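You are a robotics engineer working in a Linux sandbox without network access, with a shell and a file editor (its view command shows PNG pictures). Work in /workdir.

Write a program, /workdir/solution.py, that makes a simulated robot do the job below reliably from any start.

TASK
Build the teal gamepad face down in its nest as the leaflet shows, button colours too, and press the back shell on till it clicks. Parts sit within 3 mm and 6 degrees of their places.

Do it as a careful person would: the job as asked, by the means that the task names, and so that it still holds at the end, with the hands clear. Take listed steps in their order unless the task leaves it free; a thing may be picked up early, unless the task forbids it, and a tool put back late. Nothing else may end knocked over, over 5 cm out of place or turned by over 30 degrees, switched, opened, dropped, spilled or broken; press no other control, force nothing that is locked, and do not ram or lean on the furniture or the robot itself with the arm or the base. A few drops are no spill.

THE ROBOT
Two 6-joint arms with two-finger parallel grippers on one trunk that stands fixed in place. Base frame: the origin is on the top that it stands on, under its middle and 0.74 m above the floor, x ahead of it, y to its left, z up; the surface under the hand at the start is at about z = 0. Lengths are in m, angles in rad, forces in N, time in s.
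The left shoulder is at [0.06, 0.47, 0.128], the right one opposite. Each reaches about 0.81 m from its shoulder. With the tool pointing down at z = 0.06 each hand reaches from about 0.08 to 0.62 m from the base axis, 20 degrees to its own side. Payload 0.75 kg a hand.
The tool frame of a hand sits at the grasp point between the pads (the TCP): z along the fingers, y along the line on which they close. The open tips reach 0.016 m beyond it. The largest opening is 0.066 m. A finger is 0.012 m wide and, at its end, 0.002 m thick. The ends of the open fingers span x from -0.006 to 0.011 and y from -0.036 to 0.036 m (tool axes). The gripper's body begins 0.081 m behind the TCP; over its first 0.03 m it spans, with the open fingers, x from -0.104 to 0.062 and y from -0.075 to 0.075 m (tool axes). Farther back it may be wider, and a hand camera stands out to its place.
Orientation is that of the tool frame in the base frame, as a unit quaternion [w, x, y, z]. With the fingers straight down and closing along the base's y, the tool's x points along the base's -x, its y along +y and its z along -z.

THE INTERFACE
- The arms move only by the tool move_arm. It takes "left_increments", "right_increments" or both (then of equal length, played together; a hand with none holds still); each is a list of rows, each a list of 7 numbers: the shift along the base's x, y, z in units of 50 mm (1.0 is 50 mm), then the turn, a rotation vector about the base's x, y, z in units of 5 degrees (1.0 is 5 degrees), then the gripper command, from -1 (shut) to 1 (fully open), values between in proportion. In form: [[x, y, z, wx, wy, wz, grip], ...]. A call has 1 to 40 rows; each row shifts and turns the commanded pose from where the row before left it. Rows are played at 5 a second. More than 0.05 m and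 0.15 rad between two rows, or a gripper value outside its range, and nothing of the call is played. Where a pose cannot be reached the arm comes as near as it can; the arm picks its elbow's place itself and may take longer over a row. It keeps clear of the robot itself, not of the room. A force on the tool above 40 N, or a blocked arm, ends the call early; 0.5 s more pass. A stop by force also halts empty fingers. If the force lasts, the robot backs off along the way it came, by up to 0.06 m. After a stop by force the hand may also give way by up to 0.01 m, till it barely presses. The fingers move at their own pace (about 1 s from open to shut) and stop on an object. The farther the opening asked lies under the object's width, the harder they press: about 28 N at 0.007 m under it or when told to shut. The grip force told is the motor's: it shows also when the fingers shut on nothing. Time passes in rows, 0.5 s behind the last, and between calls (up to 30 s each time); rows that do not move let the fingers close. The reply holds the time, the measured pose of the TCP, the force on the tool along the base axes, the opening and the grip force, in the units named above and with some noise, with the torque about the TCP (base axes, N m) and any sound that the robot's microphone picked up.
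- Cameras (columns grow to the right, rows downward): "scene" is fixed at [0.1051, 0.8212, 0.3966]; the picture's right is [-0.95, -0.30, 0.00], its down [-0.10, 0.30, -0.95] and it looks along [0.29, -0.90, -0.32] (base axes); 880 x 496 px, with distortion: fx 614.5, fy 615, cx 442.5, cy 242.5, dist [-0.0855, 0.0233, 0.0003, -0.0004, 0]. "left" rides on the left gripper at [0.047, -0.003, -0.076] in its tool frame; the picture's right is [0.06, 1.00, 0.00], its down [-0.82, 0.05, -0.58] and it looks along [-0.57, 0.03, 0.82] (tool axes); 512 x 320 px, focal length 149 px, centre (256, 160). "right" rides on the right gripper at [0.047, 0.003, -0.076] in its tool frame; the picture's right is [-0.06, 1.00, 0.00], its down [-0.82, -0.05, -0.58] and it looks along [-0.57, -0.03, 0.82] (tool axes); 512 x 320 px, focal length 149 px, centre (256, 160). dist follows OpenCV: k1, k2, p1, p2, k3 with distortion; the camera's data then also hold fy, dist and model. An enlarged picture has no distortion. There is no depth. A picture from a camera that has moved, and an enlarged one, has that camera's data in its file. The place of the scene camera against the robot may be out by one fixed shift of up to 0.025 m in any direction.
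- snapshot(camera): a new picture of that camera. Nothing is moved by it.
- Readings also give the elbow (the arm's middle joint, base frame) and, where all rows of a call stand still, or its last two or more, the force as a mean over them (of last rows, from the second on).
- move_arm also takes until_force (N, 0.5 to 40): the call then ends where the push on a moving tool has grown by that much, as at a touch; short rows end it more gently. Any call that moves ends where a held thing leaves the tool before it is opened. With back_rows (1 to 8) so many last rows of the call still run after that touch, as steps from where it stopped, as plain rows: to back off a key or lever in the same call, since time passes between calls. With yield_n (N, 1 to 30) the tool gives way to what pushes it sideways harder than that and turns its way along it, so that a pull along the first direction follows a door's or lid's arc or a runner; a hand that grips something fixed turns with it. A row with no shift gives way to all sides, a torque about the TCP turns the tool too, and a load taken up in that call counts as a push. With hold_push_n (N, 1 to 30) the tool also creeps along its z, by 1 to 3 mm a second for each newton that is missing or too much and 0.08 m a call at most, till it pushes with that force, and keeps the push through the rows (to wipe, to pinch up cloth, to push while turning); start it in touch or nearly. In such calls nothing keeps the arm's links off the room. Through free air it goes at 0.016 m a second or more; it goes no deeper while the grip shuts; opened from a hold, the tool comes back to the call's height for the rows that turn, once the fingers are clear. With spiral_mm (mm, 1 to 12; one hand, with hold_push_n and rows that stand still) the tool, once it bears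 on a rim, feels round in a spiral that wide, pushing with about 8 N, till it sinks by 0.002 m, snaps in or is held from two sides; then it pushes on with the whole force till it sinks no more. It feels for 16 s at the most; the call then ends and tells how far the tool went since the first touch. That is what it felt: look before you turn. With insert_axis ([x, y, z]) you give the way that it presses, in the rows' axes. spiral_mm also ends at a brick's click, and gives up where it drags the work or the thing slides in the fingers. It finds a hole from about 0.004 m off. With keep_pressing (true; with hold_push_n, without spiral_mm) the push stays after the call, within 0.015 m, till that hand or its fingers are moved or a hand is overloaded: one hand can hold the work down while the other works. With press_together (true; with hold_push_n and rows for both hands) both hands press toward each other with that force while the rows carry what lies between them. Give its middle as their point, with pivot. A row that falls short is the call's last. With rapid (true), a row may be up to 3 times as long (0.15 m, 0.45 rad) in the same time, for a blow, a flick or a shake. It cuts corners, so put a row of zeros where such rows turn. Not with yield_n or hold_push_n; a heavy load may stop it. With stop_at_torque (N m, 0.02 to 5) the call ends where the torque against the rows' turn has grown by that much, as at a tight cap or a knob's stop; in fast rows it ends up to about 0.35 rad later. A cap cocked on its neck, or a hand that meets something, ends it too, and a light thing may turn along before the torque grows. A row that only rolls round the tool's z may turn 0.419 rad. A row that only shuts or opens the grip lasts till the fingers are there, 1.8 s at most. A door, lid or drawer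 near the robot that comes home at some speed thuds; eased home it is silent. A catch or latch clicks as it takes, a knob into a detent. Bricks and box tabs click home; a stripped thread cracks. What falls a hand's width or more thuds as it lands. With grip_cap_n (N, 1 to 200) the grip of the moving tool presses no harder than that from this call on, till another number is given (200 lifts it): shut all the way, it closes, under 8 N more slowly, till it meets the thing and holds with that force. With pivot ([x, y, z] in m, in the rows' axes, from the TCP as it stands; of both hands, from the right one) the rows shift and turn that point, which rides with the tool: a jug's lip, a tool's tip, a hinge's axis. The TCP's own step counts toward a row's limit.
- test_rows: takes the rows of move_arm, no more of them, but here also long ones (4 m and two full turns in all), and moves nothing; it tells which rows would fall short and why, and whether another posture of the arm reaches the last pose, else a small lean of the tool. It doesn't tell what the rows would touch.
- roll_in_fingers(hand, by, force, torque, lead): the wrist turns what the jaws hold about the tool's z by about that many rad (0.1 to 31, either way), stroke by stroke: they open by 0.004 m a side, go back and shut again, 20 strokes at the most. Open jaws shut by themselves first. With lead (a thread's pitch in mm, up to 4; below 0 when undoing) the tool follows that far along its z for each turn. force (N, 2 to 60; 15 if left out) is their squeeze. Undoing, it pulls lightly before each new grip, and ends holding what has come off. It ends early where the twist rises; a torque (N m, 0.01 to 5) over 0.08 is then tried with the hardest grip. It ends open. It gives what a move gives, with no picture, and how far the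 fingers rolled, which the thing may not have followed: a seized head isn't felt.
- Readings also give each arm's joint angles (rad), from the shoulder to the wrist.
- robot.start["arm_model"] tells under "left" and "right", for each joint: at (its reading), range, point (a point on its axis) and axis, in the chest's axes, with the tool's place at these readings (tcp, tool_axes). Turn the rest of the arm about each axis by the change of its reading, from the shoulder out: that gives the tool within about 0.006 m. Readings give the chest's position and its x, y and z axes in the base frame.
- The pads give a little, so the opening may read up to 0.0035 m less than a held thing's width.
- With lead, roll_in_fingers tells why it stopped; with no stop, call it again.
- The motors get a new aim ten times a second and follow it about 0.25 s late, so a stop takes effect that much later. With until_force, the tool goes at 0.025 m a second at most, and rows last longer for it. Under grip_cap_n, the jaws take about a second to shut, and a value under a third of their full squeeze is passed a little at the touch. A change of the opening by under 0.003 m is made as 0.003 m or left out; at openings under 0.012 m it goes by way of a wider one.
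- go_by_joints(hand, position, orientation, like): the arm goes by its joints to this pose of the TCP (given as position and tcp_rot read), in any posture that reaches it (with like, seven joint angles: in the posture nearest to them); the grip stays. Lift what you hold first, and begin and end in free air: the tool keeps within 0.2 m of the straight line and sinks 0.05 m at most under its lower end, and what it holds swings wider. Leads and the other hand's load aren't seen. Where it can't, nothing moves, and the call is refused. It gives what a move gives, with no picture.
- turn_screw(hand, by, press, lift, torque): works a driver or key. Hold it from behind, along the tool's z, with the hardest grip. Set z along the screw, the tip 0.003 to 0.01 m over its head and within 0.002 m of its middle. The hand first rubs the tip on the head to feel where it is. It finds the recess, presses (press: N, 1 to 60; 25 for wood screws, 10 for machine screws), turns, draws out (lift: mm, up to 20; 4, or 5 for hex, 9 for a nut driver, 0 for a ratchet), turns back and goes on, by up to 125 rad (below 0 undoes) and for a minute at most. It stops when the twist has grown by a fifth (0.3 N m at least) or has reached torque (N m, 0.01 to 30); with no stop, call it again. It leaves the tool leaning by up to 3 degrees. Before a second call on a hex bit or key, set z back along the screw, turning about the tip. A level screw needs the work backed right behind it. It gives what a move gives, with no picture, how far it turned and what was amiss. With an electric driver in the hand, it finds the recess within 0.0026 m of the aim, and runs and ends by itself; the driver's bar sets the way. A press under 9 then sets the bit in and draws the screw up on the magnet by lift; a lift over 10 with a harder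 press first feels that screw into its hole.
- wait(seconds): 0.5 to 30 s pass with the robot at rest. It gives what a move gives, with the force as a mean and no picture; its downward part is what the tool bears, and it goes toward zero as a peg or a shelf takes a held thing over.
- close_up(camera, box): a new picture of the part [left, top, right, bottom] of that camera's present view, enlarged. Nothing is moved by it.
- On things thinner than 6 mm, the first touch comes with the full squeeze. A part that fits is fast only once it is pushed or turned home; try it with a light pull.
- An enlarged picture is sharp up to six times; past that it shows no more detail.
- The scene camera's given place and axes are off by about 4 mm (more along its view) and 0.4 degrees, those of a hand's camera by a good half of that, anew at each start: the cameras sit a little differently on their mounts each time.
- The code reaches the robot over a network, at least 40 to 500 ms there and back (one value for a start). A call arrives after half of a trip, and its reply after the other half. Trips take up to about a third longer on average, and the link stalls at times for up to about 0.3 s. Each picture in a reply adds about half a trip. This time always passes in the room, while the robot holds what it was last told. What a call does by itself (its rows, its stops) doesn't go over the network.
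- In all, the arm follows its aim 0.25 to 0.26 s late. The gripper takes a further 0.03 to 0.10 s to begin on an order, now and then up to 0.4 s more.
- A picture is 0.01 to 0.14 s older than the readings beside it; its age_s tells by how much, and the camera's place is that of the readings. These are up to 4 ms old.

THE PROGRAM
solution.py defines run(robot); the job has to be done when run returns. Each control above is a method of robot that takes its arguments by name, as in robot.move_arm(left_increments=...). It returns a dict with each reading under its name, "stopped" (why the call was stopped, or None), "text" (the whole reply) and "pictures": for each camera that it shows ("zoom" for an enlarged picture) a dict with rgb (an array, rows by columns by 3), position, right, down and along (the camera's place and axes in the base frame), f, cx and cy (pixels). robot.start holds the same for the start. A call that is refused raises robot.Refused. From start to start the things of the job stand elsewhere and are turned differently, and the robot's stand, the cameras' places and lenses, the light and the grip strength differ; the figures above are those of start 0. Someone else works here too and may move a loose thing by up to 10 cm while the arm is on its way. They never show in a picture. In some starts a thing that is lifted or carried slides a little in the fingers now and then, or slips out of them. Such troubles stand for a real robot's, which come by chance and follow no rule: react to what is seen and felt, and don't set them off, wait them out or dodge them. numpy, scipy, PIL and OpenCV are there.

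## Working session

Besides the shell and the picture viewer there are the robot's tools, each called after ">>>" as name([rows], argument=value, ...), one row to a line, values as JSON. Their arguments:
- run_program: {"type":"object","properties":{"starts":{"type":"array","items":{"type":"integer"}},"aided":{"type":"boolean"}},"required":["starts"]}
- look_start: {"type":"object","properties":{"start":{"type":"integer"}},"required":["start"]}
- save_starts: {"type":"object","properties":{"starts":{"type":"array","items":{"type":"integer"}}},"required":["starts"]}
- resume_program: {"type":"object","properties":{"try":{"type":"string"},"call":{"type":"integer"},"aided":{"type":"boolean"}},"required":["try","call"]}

Start 0 reads:
time_s: 0.0
left_position: [0.321, 0.1505, 0.2572]
left_tcp_rot: [-0.004, 0.001, 1.0, 0.005]
left_wrist_force: [-0.2, 0.0, 0.5]
left_torque: [0.0, 0.02, -0.05]
left_gripper_width: 0.0661
left_gripper_force: 0.1
left_joint angles: [0.887, 0.202, 0.0, 1.213, 0.0, 1.738, 0.883]
left_elbow: [0.135, 0.3781, 0.4101]
right_position: [0.3383, -0.1047, 0.232]
right_tcp_rot: [-0.003, 0.0, 1.0, -0.005]
right_wrist_force: [-1.2, 0.0, -0.2]
right_torque: [0.06, 0.01, 0.0]
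right_gripper_width: 0.0661
right_gripper_force: 0.1
right_joint angles: [0.92, 0.375, 0.0, 1.042, 0.0, 1.738, 0.92]
right_elbow: [0.1599, -0.3391, 0.3847]
chest position: [0.0002, 0.0, 0.128]
chest axes: [[1.0, 0.0, 0.0], [0.0, 1.0, 0.0], [0.0, 0.0, 1.0]]
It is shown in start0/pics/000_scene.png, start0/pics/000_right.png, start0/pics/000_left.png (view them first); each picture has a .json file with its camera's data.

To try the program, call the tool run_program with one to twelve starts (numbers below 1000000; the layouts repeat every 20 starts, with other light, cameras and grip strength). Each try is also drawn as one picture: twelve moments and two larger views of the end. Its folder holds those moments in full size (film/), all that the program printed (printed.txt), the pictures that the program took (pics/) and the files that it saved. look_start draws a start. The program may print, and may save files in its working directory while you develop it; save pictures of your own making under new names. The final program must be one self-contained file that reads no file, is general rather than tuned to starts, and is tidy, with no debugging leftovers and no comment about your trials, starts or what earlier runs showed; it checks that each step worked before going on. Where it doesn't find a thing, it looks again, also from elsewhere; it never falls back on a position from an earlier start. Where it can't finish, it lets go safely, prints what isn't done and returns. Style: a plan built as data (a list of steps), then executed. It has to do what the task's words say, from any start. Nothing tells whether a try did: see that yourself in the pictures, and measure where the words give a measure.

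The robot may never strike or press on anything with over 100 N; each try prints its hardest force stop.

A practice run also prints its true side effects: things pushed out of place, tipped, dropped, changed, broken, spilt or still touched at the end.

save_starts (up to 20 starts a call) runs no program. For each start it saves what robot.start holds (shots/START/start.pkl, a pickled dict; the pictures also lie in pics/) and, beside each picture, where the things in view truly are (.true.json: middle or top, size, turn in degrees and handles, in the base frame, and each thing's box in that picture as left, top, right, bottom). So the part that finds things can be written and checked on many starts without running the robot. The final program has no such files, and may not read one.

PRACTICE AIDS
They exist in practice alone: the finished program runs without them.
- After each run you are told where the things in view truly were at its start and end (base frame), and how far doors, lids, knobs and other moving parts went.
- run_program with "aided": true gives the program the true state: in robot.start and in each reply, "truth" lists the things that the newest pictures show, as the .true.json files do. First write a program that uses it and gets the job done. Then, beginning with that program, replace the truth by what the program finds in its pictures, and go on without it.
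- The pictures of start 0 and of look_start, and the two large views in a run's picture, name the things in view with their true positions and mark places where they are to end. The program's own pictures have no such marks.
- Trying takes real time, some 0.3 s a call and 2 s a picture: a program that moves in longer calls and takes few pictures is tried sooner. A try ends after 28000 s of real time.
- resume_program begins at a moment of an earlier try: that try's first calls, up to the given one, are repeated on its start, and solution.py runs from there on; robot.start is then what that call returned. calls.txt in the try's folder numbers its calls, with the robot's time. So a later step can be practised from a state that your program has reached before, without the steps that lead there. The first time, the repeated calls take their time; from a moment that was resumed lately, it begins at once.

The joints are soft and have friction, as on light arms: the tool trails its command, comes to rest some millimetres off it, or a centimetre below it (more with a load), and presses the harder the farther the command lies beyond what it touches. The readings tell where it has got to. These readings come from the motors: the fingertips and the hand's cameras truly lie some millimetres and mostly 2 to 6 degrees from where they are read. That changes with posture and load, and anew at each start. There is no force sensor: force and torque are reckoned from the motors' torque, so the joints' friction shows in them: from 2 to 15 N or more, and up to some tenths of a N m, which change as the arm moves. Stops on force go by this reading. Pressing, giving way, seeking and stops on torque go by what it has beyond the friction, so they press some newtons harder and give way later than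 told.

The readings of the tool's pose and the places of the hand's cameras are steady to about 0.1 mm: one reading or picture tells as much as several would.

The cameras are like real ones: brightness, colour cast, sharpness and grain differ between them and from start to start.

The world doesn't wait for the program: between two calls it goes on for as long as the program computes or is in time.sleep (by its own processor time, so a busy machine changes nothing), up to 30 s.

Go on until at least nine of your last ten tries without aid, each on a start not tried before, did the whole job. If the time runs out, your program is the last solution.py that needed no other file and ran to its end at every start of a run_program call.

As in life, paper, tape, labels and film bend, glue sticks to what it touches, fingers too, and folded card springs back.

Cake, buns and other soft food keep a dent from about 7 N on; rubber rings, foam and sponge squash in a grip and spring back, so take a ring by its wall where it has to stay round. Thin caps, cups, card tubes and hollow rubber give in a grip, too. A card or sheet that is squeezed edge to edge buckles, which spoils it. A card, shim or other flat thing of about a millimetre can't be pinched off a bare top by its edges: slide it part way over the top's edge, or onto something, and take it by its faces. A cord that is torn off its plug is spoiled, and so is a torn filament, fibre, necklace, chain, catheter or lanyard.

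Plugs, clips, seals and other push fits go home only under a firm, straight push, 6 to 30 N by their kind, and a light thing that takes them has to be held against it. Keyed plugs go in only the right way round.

```bash
cd /workdir; ls -laR . | head -50; cat start0/pics/*.json; nproc; free -g; python3 -V; pip list 2>/dev/null
```

```text
.:
total 16
drwxr-xr-x  4 agent agent 4096 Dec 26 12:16 .
drwxr-xr-x 22 root  root  4096 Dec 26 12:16 ..
drwxr-xr-x  2 agent agent 4096 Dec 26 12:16 pics
drwxr-xr-x  3 agent agent 4096 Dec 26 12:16 start0

./pics:
total 8
drwxr-xr-x 2 agent agent 4096 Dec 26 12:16 .
drwxr-xr-x 4 agent agent 4096 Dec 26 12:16 ..

./start0:
total 12
drwxr-xr-x 3 agent agent 4096 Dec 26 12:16 .
drwxr-xr-x 4 agent agent 4096 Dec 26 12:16 ..
drwxr-xr-x 2 agent agent 4096 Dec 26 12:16 pics

./start0/pics:
total 1188
drwxr-xr-x 2 agent agent   4096 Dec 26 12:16 .
drwxr-xr-x 3 agent agent   4096 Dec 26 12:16 ..
-rw-r--r-- 1 agent agent    197 Jan  1  1970 000_left.json
-rw-r--r-- 1 agent agent 246481 Jan  1  1970 000_left.png
-rw-r--r-- 1 agent agent    199 Jan  1  1970 000_right.json
-rw-r--r-- 1 agent agent 248677 Jan  1  1970 000_right.png
-rw-r--r-- 1 agent agent    278 Jan  1  1970 000_scene.json
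-rw-r--r-- 1 agent agent 695804 Jan  1  1970 000_scene.png
{"position": [0.2747, 0.1465, 0.3321], "right": [-0.0575, 0.9983, 0.0077], "down": [0.8209, 0.0428, 0.5694], "along": [0.5681, 0.0391, -0.822], "f": 149.2, "cx": 256.0, "cy": 160.0, "age_s": 0.021}{"position": [0.2914, -0.1016, 0.3078], "right": [0.0611, 0.998, -0.0124], "down": [0.8209, -0.0433, 0.5694], "along": [0.5678, -0.0449, -0.822], "f": 149.2, "cx": 256.0, "cy": 160.0, "age_s": 0.036}{"position": [0.1051, 0.8212, 0.3966], "right": [-0.9537, -0.3008, 0.0], "down": [-0.0953, 0.3022, -0.9485], "along": [0.2853, -0.9045, -0.3168], "f": 614.5, "cx": 442.5, "cy": 242.5, "fy": 615.0, "dist": [-0.0855, 0.0233, 0.0003, -0.0004, 0], "model": "radial", "age_s": 0.105}2
               total        used        free      shared  buff/cache   available
Mem:               3           0           3           0           0           3
Swap:              0           0           0
Python 3.13.15
```

View /workdir/start0/pics/000_scene.png

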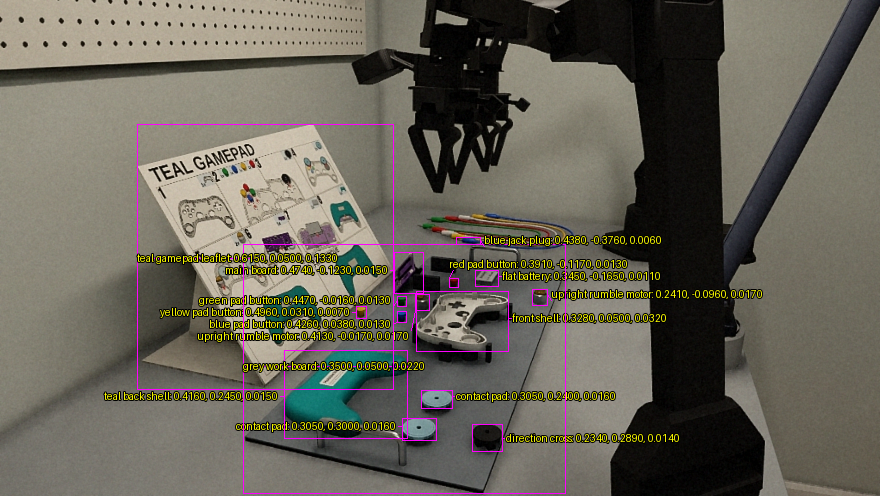

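View /workdir/start0/pics/000_right.png

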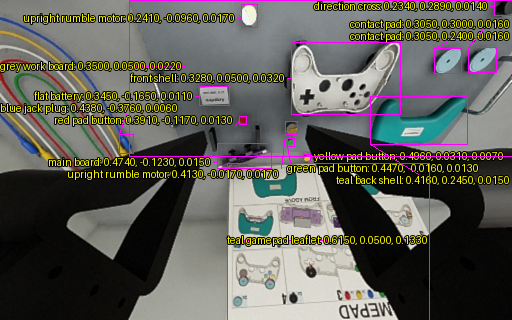

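View /workdir/start0/pics/000_left.png

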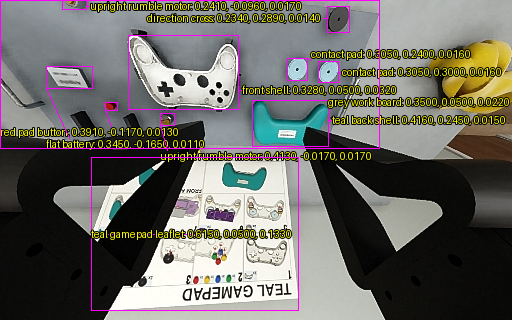

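>>> save_starts(starts=[0,1,2,3,4,5,6,7,8,9,10,11,12,13,14,15,16,17,18,19])

```text
shots/0: start.pkl, pics/000_scene.true.json, pics/000_right.true.json, pics/000_left.true.json
shots/1: start.pkl, pics/000_scene.true.json, pics/000_right.true.json, pics/000_left.true.json
shots/2: start.pkl, pics/000_scene.true.json, pics/000_right.true.json, pics/000_left.true.json
shots/3: start.pkl, pics/000_scene.true.json, pics/000_right.true.json, pics/000_left.true.json
shots/4: start.pkl, pics/000_scene.true.json, pics/000_right.true.json, pics/000_left.true.json
shots/5: start.pkl, pics/000_scene.true.json, pics/000_right.true.json, pics/000_left.true.json
shots/6: start.pkl, pics/000_scene.true.json, pics/000_right.true.json, pics/000_left.true.json
shots/7: start.pkl, pics/000_scene.true.json, pics/000_right.true.json, pics/000_left.true.json
shots/8: start.pkl, pics/000_scene.true.json, pics/000_right.true.json, pics/000_left.true.json
shots/9: start.pkl, pics/000_scene.true.json, pics/000_right.true.json, pics/000_left.true.json
shots/10: start.pkl, pics/000_scene.true.json, pics/000_right.true.json, pics/000_left.true.json
shots/11: start.pkl, pics/000_scene.true.json, pics/000_right.true.json, pics/000_left.true.json
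shots/12: start.pkl, pics/000_scene.true.json, pics/000_right.true.json, pics/000_left.true.json
shots/13: start.pkl, pics/000_scene.true.json, pics/000_right.true.json, pics/000_left.true.json
shots/14: start.pkl, pics/000_scene.true.json, pics/000_right.true.json, pics/000_left.true.json
shots/15: start.pkl, pics/000_scene.true.json, pics/000_right.true.json, pics/000_left.true.json
shots/16: start.pkl, pics/000_scene.true.json, pics/000_right.true.json, pics/000_left.true.json
shots/17: start.pkl, pics/000_scene.true.json, pics/000_right.true.json, pics/000_left.true.json
shots/18: start.pkl, pics/000_scene.true.json, pics/000_right.true.json, pics/000_left.true.json
shots/19: start.pkl, pics/000_scene.true.json, pics/000_right.true.json, pics/000_left.true.json
```

```bash
cd /workdir; python3 -c "
import numpy, scipy, cv2, PIL
print(numpy.__version__, scipy.__version__, cv2.__version__, PIL.__version__)"; which gcc g++ cc; python3 -c "import matplotlib" ; python3 -c "import sklearn"; python3 -c "import torch"; python3 -c "import numba"
```

```text
2.3.5 1.16.1 4.12.0 12.3.0which: no gcc in (/usr/local/sbin:/usr/local/bin:/usr/sbin:/usr/bin:/sbin:/bin)
which: no g++ in (/usr/local/sbin:/usr/local/bin:/usr/sbin:/usr/bin:/sbin:/bin)
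which: no cc in (/usr/local/sbin:/usr/local/bin:/usr/sbin:/usr/bin:/sbin:/bin)
Traceback (most recent call last):
  File "<string>", line 1, in <module>
    import matplotlib
ModuleNotFoundError: No module named 'matplotlib'
Traceback (most recent call last):
  File "<string>", line 1, in <module>
    import sklearn
ModuleNotFoundError: No module named 'sklearn'
Traceback (most recent call last):
  File "<string>", line 1, in <module>
    import torch
ModuleNotFoundError: No module named 'torch'
Traceback (most recent call last):
  File "<string>", line 1, in <module>
    import numba
ModuleNotFoundError: No module named 'numba'
```

```bash
cd /workdir; ls shots/0 shots/0/pics; cat shots/0/pics/000_scene.true.json; python3 -c "
import pickle
d=pickle.load(open('shots/0/start.pkl','rb'))
for k,v in d.items():
    if k=='pictures':
        for c,p in v.items(): print(c,{a:(b if a!='rgb' else b.shape) for a,b in p.items()})
    else: print(k,v)
"
```

```text
shots/0:
pics
start.pkl

shots/0/pics:
000_left.json
000_left.png
000_left.true.json
000_right.json
000_right.png
000_right.true.json
000_scene.json
000_scene.png
000_scene.true.json
{"time_s": 0.0, "things": [{"name": "red pad button", "centre": [0.391, -0.117, 0.013], "size": [0.014, 0.014, 0.013], "yaw": 118.0, "tilt": 0, "foot_top_z": [0.006, 0.019], "box": [449, 278, 458, 287]}, {"name": "yellow pad button", "centre": [0.496, 0.031, 0.007], "size": [0.014, 0.014, 0.013], "yaw": 95.0, "tilt": 0, "foot_top_z": [0.0, 0.013], "box": [356, 306, 366, 318]}, {"name": "blue pad button", "centre": [0.426, 0.038, 0.013], "size": [0.014, 0.014, 0.013], "yaw": 29.0, "tilt": 0, "foot_top_z": [0.006, 0.019], "box": [397, 311, 406, 322]}, {"name": "green pad button", "centre": [0.447, -0.016, 0.013], "size": [0.014, 0.014, 0.013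], "yaw": 86.0, "tilt": 0, "foot_top_z": [0.006, 0.019], "box": [397, 296, 406, 306]}, {"name": "direction cross", "centre": [0.234, 0.289, 0.014], "size": [0.03, 0.03, 0.017], "yaw": 38.0, "tilt": 0, "foot_top_z": [0.006, 0.023], "box": [472, 424, 502, 451]}, {"name": "contact pad", "centre": [0.305, 0.24, 0.016], "size": [0.035, 0.033, 0.004], "yaw": -90.0, "tilt": 0, "foot_top_z": [0.014, 0.018], "box": [421, 390, 452, 408]}, {"name": "contact pad", "centre": [0.305, 0.3, 0.016], "size": [0.035, 0.033, 0.004], "yaw": -90.0, "tilt": 0, "foot_top_z": [0.014, 0.018], "box": [402, 418, 436, 440]}, {"name": "main board", "centre": [0.474, -0.123, 0.015], "size": [0.12, 0.048, 0.031], "yaw": -69.0, "tilt": 49, "foot_top_z": [-0.017, 0.047], "box": [394, 252, 423, 293]}, {"name": "flat battery", "centre": [0.345, -0.165, 0.011], "size": [0.05, 0.03, 0.009], "yaw": -90.0, "tilt": 0, "foot_top_z": [0.006, 0.015], "box": [475, 270, 498, 286]}, {"name": "upright rumble motor", "centre": [0.413, -0.017, 0.017], "size": [0.022, 0.022, 0.021], "yaw": -80.0, "tilt": 0, "foot_top_z": [0.006, 0.027], "box": [415, 294, 429, 310]}, {"name": "upright rumble motor", "centre": [0.241, -0.096, 0.017], "size": [0.022, 0.022, 0.021], "yaw": 29.0, "tilt": 0, "foot_top_z": [0.006, 0.027], "box": [532, 289, 547, 305]}, {"name": "teal back shell", "centre": [0.416, 0.245, 0.015], "size": [0.165, 0.103, 0.018], "yaw": -90.0, "tilt": 0, "foot_top_z": [0.006, 0.024], "box": [284, 350, 407, 438]}, {"name": "front shell", "centre": [0.328, 0.05, 0.032], "size": [0.165, 0.103, 0.02], "yaw": -90.0, "tilt": 0, "foot_top_z": [0.022, 0.042], "box": [416, 291, 508, 351]}, {"name": "grey work board", "centre": [0.35, 0.05, 0.022], "size": [0.62, 0.26, 0.043], "yaw": -90.0, "tilt": 0, "foot_top_z": [0.0, 0.044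], "box": [243, 244, 565, 493]}, {"name": "teal gamepad leaflet", "centre": [0.615, 0.05, 0.133], "size": [0.42, 0.193, 0.265], "yaw": -90.0, "tilt": 0, "foot_top_z": [0.0, 0.265], "box": [137, 124, 393, 389]}, {"name": "blue jack plug", "centre": [0.438, -0.376, 0.006], "size": [0.012, 0.012, 0.05], "yaw": -90.0, "tilt": 90, "foot_top_z": [0.0, 0.012], "box": [456, 237, 480, 244]}]}stopped None
text time_s: 0.0
left_position: [0.321, 0.1505, 0.2572]
left_tcp_rot: [-0.004, 0.001, 1.0, 0.005]
left_wrist_force: [-0.2, 0.0, 0.5]
left_torque: [0.0, 0.02, -0.05]
left_gripper_width: 0.0661
left_gripper_force: 0.1
left_joint angles: [0.887, 0.202, 0.0, 1.213, 0.0, 1.738, 0.883]
left_elbow: [0.135, 0.3781, 0.4101]
right_position: [0.3383, -0.1047, 0.232]
right_tcp_rot: [-0.003, 0.0, 1.0, -0.005]
right_wrist_force: [-1.2, 0.0, -0.2]
right_torque: [0.06, 0.01, 0.0]
right_gripper_width: 0.0661
right_gripper_force: 0.1
right_joint angles: [0.92, 0.375, 0.0, 1.042, 0.0, 1.738, 0.92]
right_elbow: [0.1599, -0.3391, 0.3847]
chest position: [0.0002, 0.0, 0.128]
chest axes: [[1.0, 0.0, 0.0], [0.0, 1.0, 0.0], [0.0, 0.0, 1.0]]
time_s 0.0
left_position [0.321, 0.1505, 0.2572]
left_tcp_rot [-0.004, 0.001, 1.0, 0.005]
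left_wrist_force [-0.2, 0.0, 0.5]
left_torque [0.0, 0.02, -0.05]
left_gripper_width 0.0661
left_gripper_force 0.1
left_joint angles [0.887, 0.202, 0.0, 1.213, 0.0, 1.738, 0.883]
left_elbow [0.135, 0.3781, 0.4101]
right_position [0.3383, -0.1047, 0.232]
right_tcp_rot [-0.003, 0.0, 1.0, -0.005]
right_wrist_force [-1.2, 0.0, -0.2]
right_torque [0.06, 0.01, 0.0]
right_gripper_width 0.0661
right_gripper_force 0.1
right_joint angles [0.92, 0.375, 0.0, 1.042, 0.0, 1.738, 0.92]
right_elbow [0.1599, -0.3391, 0.3847]
chest position [0.0002, 0.0, 0.128]
chest axes [[1.0, 0.0, 0.0], [0.0, 1.0, 0.0], [0.0, 0.0, 1.0]]
scene {'position': array([0.1051, 0.8212, 0.3966]), 'right': array([-0.9537, -0.3008,  0.    ]), 'down': array([-0.0953,  0.3022, -0.9485]), 'along': array([ 0.2853, -0.9045, -0.3168]), 'f': 614.5, 'cx': 442.5, 'cy': 242.5, 'fy': 615.0, 'dist': array([-0.0855,  0.0233,  0.0003, -0.0004,  0.    ]), 'model': 'radial', 'age_s': 0.105, 'rgb': (496, 880, 3)}
right {'position': array([ 0.2914, -0.1016,  0.3078]), 'right': array([ 0.0611,  0.998 , -0.0124]), 'down': array([ 0.8209, -0.0433,  0.5694]), 'along': array([ 0.5678, -0.0449, -0.822 ]), 'f': 149.2, 'cx': 256.0, 'cy': 160.0, 'age_s': 0.036, 'rgb': (320, 512, 3)}
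left {'position': array([0.2747, 0.1465, 0.3321]), 'right': array([-0.0575,  0.9983,  0.0077]), 'down': array([0.8209, 0.0428, 0.5694]), 'along': array([ 0.5681,  0.0391, -0.822 ]), 'f': 149.2, 'cx': 256.0, 'cy': 160.0, 'age_s': 0.021, 'rgb': (320, 512, 3)}
arm_model {'left': {'at': [0.88593, 0.20193, 0.0, 1.21213, 0.0, 1.7387, 0.88383], 'range': [[-3.05433, 3.05433], [-1.81514, 1.22173], [0.0, 0.0], [0.03491, 3.10669], [-3.05433, 3.05433], [-1.8326, 2.19911], [-3.05433, 3.05433]], 'point': [[0.06, 0.47, -0.048], [0.06, 0.47, 0.0], [0.06, 0.47, 0.0], [0.135, 0.3782, 0.282], [0.2599, 0.2252, 0.3132], [0.3224, 0.1487, 0.3288], [0.3217, 0.1496, 0.2241]], 'axis': [[0.0, 0.0, -1.0], [0.7745, 0.6326, 0.0], [0.0, 0.0, 0.0], [0.7745, 0.6326, 0.0], [-0.6248, 0.765, -0.1561], [0.7745, 0.6326, 0.0], [0.007, -0.0086, 0.9999]], 'slides': [False, False, False, False, False, False, False], 'tcp': [0.3211, 0.1504, 0.1291], 'tool_axes': [[-1.0, 0.0013, 0.0062], [0.0013, 1.0, 0.0086], [-0.0062, 0.0086, -0.9999]]}, 'right': {'at': [0.91996, 0.37437, 0.0, 1.04144, -0.00035, 1.73835, 0.91979], 'range': [[-3.05433, 3.05433], [-1.81514, 1.22173], [0.0, 0.0], [0.03491, 3.10669], [-3.05433, 3.05433], [-1.8326, 2.19911], [-3.05433, 3.05433]], 'point': [[0.06, -0.47, -0.048], [0.06, -0.47, 0.0], [0.06, -0.47, 0.0], [0.16, -0.3386, 0.2575], [0.2798, -0.1814, 0.2884], [0.3396, -0.1028, 0.3038], [0.3389, -0.1039, 0.1991]], 'axis': [[0.0, 0.0, 1.0], [-0.7956, 0.6059, 0.0], [0.0, 0.0, 0.0], [-0.7956, 0.6059, 0.0], [0.5986, 0.786, 0.1544], [-0.7955, 0.6059, -0.0004], [-0.0073, -0.0103, -0.9999]], 'slides': [False, False, False, False, False, False, False], 'tcp': [0.3382, -0.1049, 0.1041], 'tool_axes': [[-1.0, 0.0007, 0.0065], [0.0006, 0.9999, -0.0103], [-0.0066, -0.0103, -0.9999]]}}
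```

```bash
cd /workdir; cat > mont.py <<'E'
import sys,cv2,numpy as np
def mont(files,out,cols=2,scale=1.0,label=True):
    ims=[]
    for f in files:
        im=cv2.imread(f) if isinstance(f,str) else f
        if scale!=1: im=cv2.resize(im,None,fx=scale,fy=scale,interpolation=cv2.INTER_AREA if scale<1 else cv2.INTER_CUBIC)
        if label and isinstance(f,str): 
            im=im.copy(); cv2.putText(im,f[-28:],(3,14),0,0.45,(0,255,255),1)
        ims.append(im)
    h=max(i.shape[0] for i in ims); w=max(i.shape[1] for i in ims)
    rows=(len(ims)+cols-1)//cols
    M=np.zeros((rows*h,cols*w,3),np.uint8)
    for k,i in enumerate(ims):
        M[k//cols*h:k//cols*h+i.shape[0],k%cols*w:k%cols*w+i.shape[1]]=i
    cv2.imwrite(out,M)
if __name__=='__main__':
    mont(sys.argv[4:],sys.argv[1],int(sys.argv[2]),float(sys.argv[3]))
E
mkdir -p v; python3 mont.py v/a.png 2 1 shots/{1,2,3,4,5,6}/pics/000_scene.png
python3 - <<'E'
import json,pickle
for s in range(20):
    th={}
    for c in ['scene','left','right']:
        for t in json.load(open(f'shots/{s}/pics/000_{c}.true.json'))['things']:
            th[(t['name'],tuple(t['centre']))]=t
    d=pickle.load(open(f'shots/{s}/start.pkl','rb'))
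    print('---',s,d['left_position'],d['right_position'],d['pictures']['scene']['position'],d['pictures']['left']['f'],d['pictures']['right']['f'],d['chest position'])
    if s<6:
      for k,t in th.items(): print('  ',t['name'],t['centre'],t['size'],t['yaw'],t['tilt'])
E
```

```text
--- 0 [0.321, 0.1505, 0.2572] [0.3383, -0.1047, 0.232] [0.1051 0.8212 0.3966] 149.2 149.2 [0.0002, 0.0, 0.128]
   red pad button [0.391, -0.117, 0.013] [0.014, 0.014, 0.013] 118.0 0
   yellow pad button [0.496, 0.031, 0.007] [0.014, 0.014, 0.013] 95.0 0
   blue pad button [0.426, 0.038, 0.013] [0.014, 0.014, 0.013] 29.0 0
   green pad button [0.447, -0.016, 0.013] [0.014, 0.014, 0.013] 86.0 0
   direction cross [0.234, 0.289, 0.014] [0.03, 0.03, 0.017] 38.0 0
   contact pad [0.305, 0.24, 0.016] [0.035, 0.033, 0.004] -90.0 0
   contact pad [0.305, 0.3, 0.016] [0.035, 0.033, 0.004] -90.0 0
   main board [0.474, -0.123, 0.015] [0.12, 0.048, 0.031] -69.0 49
   flat battery [0.345, -0.165, 0.011] [0.05, 0.03, 0.009] -90.0 0
   upright rumble motor [0.413, -0.017, 0.017] [0.022, 0.022, 0.021] -80.0 0
   upright rumble motor [0.241, -0.096, 0.017] [0.022, 0.022, 0.021] 29.0 0
   teal back shell [0.416, 0.245, 0.015] [0.165, 0.103, 0.018] -90.0 0
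   front shell [0.328, 0.05, 0.032] [0.165, 0.103, 0.02] -90.0 0
   grey work board [0.35, 0.05, 0.022] [0.62, 0.26, 0.043] -90.0 0
   teal gamepad leaflet [0.615, 0.05, 0.133] [0.42, 0.193, 0.265] -90.0 0
   blue jack plug [0.438, -0.376, 0.006] [0.012, 0.012, 0.05] -90.0 90
--- 1 [0.314, 0.1654, 0.2328] [0.3354, -0.1144, 0.2313] [ 0.1379 -0.0338  0.9512] 149.2 149.2 [0.0, 0.0001, 0.128]
   red pad button [0.386, 0.026, 0.013] [0.014, 0.014, 0.013] -133.0 0
   yellow pad button [0.477, -0.152, 0.013] [0.014, 0.014, 0.013] -13.0 0
   blue pad button [0.393, -0.034, 0.013] [0.014, 0.014, 0.013] 0.0 0
   green pad button [0.379, -0.174, 0.013] [0.014, 0.014, 0.013] -115.0 0
   direction cross [0.235, 0.106, 0.014] [0.03, 0.03, 0.017] 112.0 0
   contact pad [0.305, 0.14, 0.016] [0.035, 0.033, 0.004] -90.0 0
   contact pad [0.305, 0.2, 0.016] [0.035, 0.033, 0.004] -90.0 0
   main board [0.43, -0.235, 0.022] [0.12, 0.048, 0.031] -90.0 0
   flat battery [0.345, -0.265, 0.011] [0.05, 0.03, 0.009] -90.0 0
   upright rumble motor [0.499, -0.003, 0.011] [0.022, 0.022, 0.021] -94.0 90
   upright rumble motor [0.209, -0.241, 0.011] [0.022, 0.022, 0.021] 6.0 0
   teal back shell [0.416, 0.145, 0.015] [0.165, 0.103, 0.018] -90.0 0
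   front shell [0.328, -0.05, 0.032] [0.165, 0.103, 0.02] -90.0 0
   grey work board [0.35, -0.05, 0.022] [0.62, 0.26, 0.043] -90.0 0
   teal gamepad leaflet [0.614, 0.029, 0.133] [0.42, 0.193, 0.265] -89.0 0Traceback (most recent call last):
  File "<stdin>", line 10, in <module>
KeyError: 'size'
```

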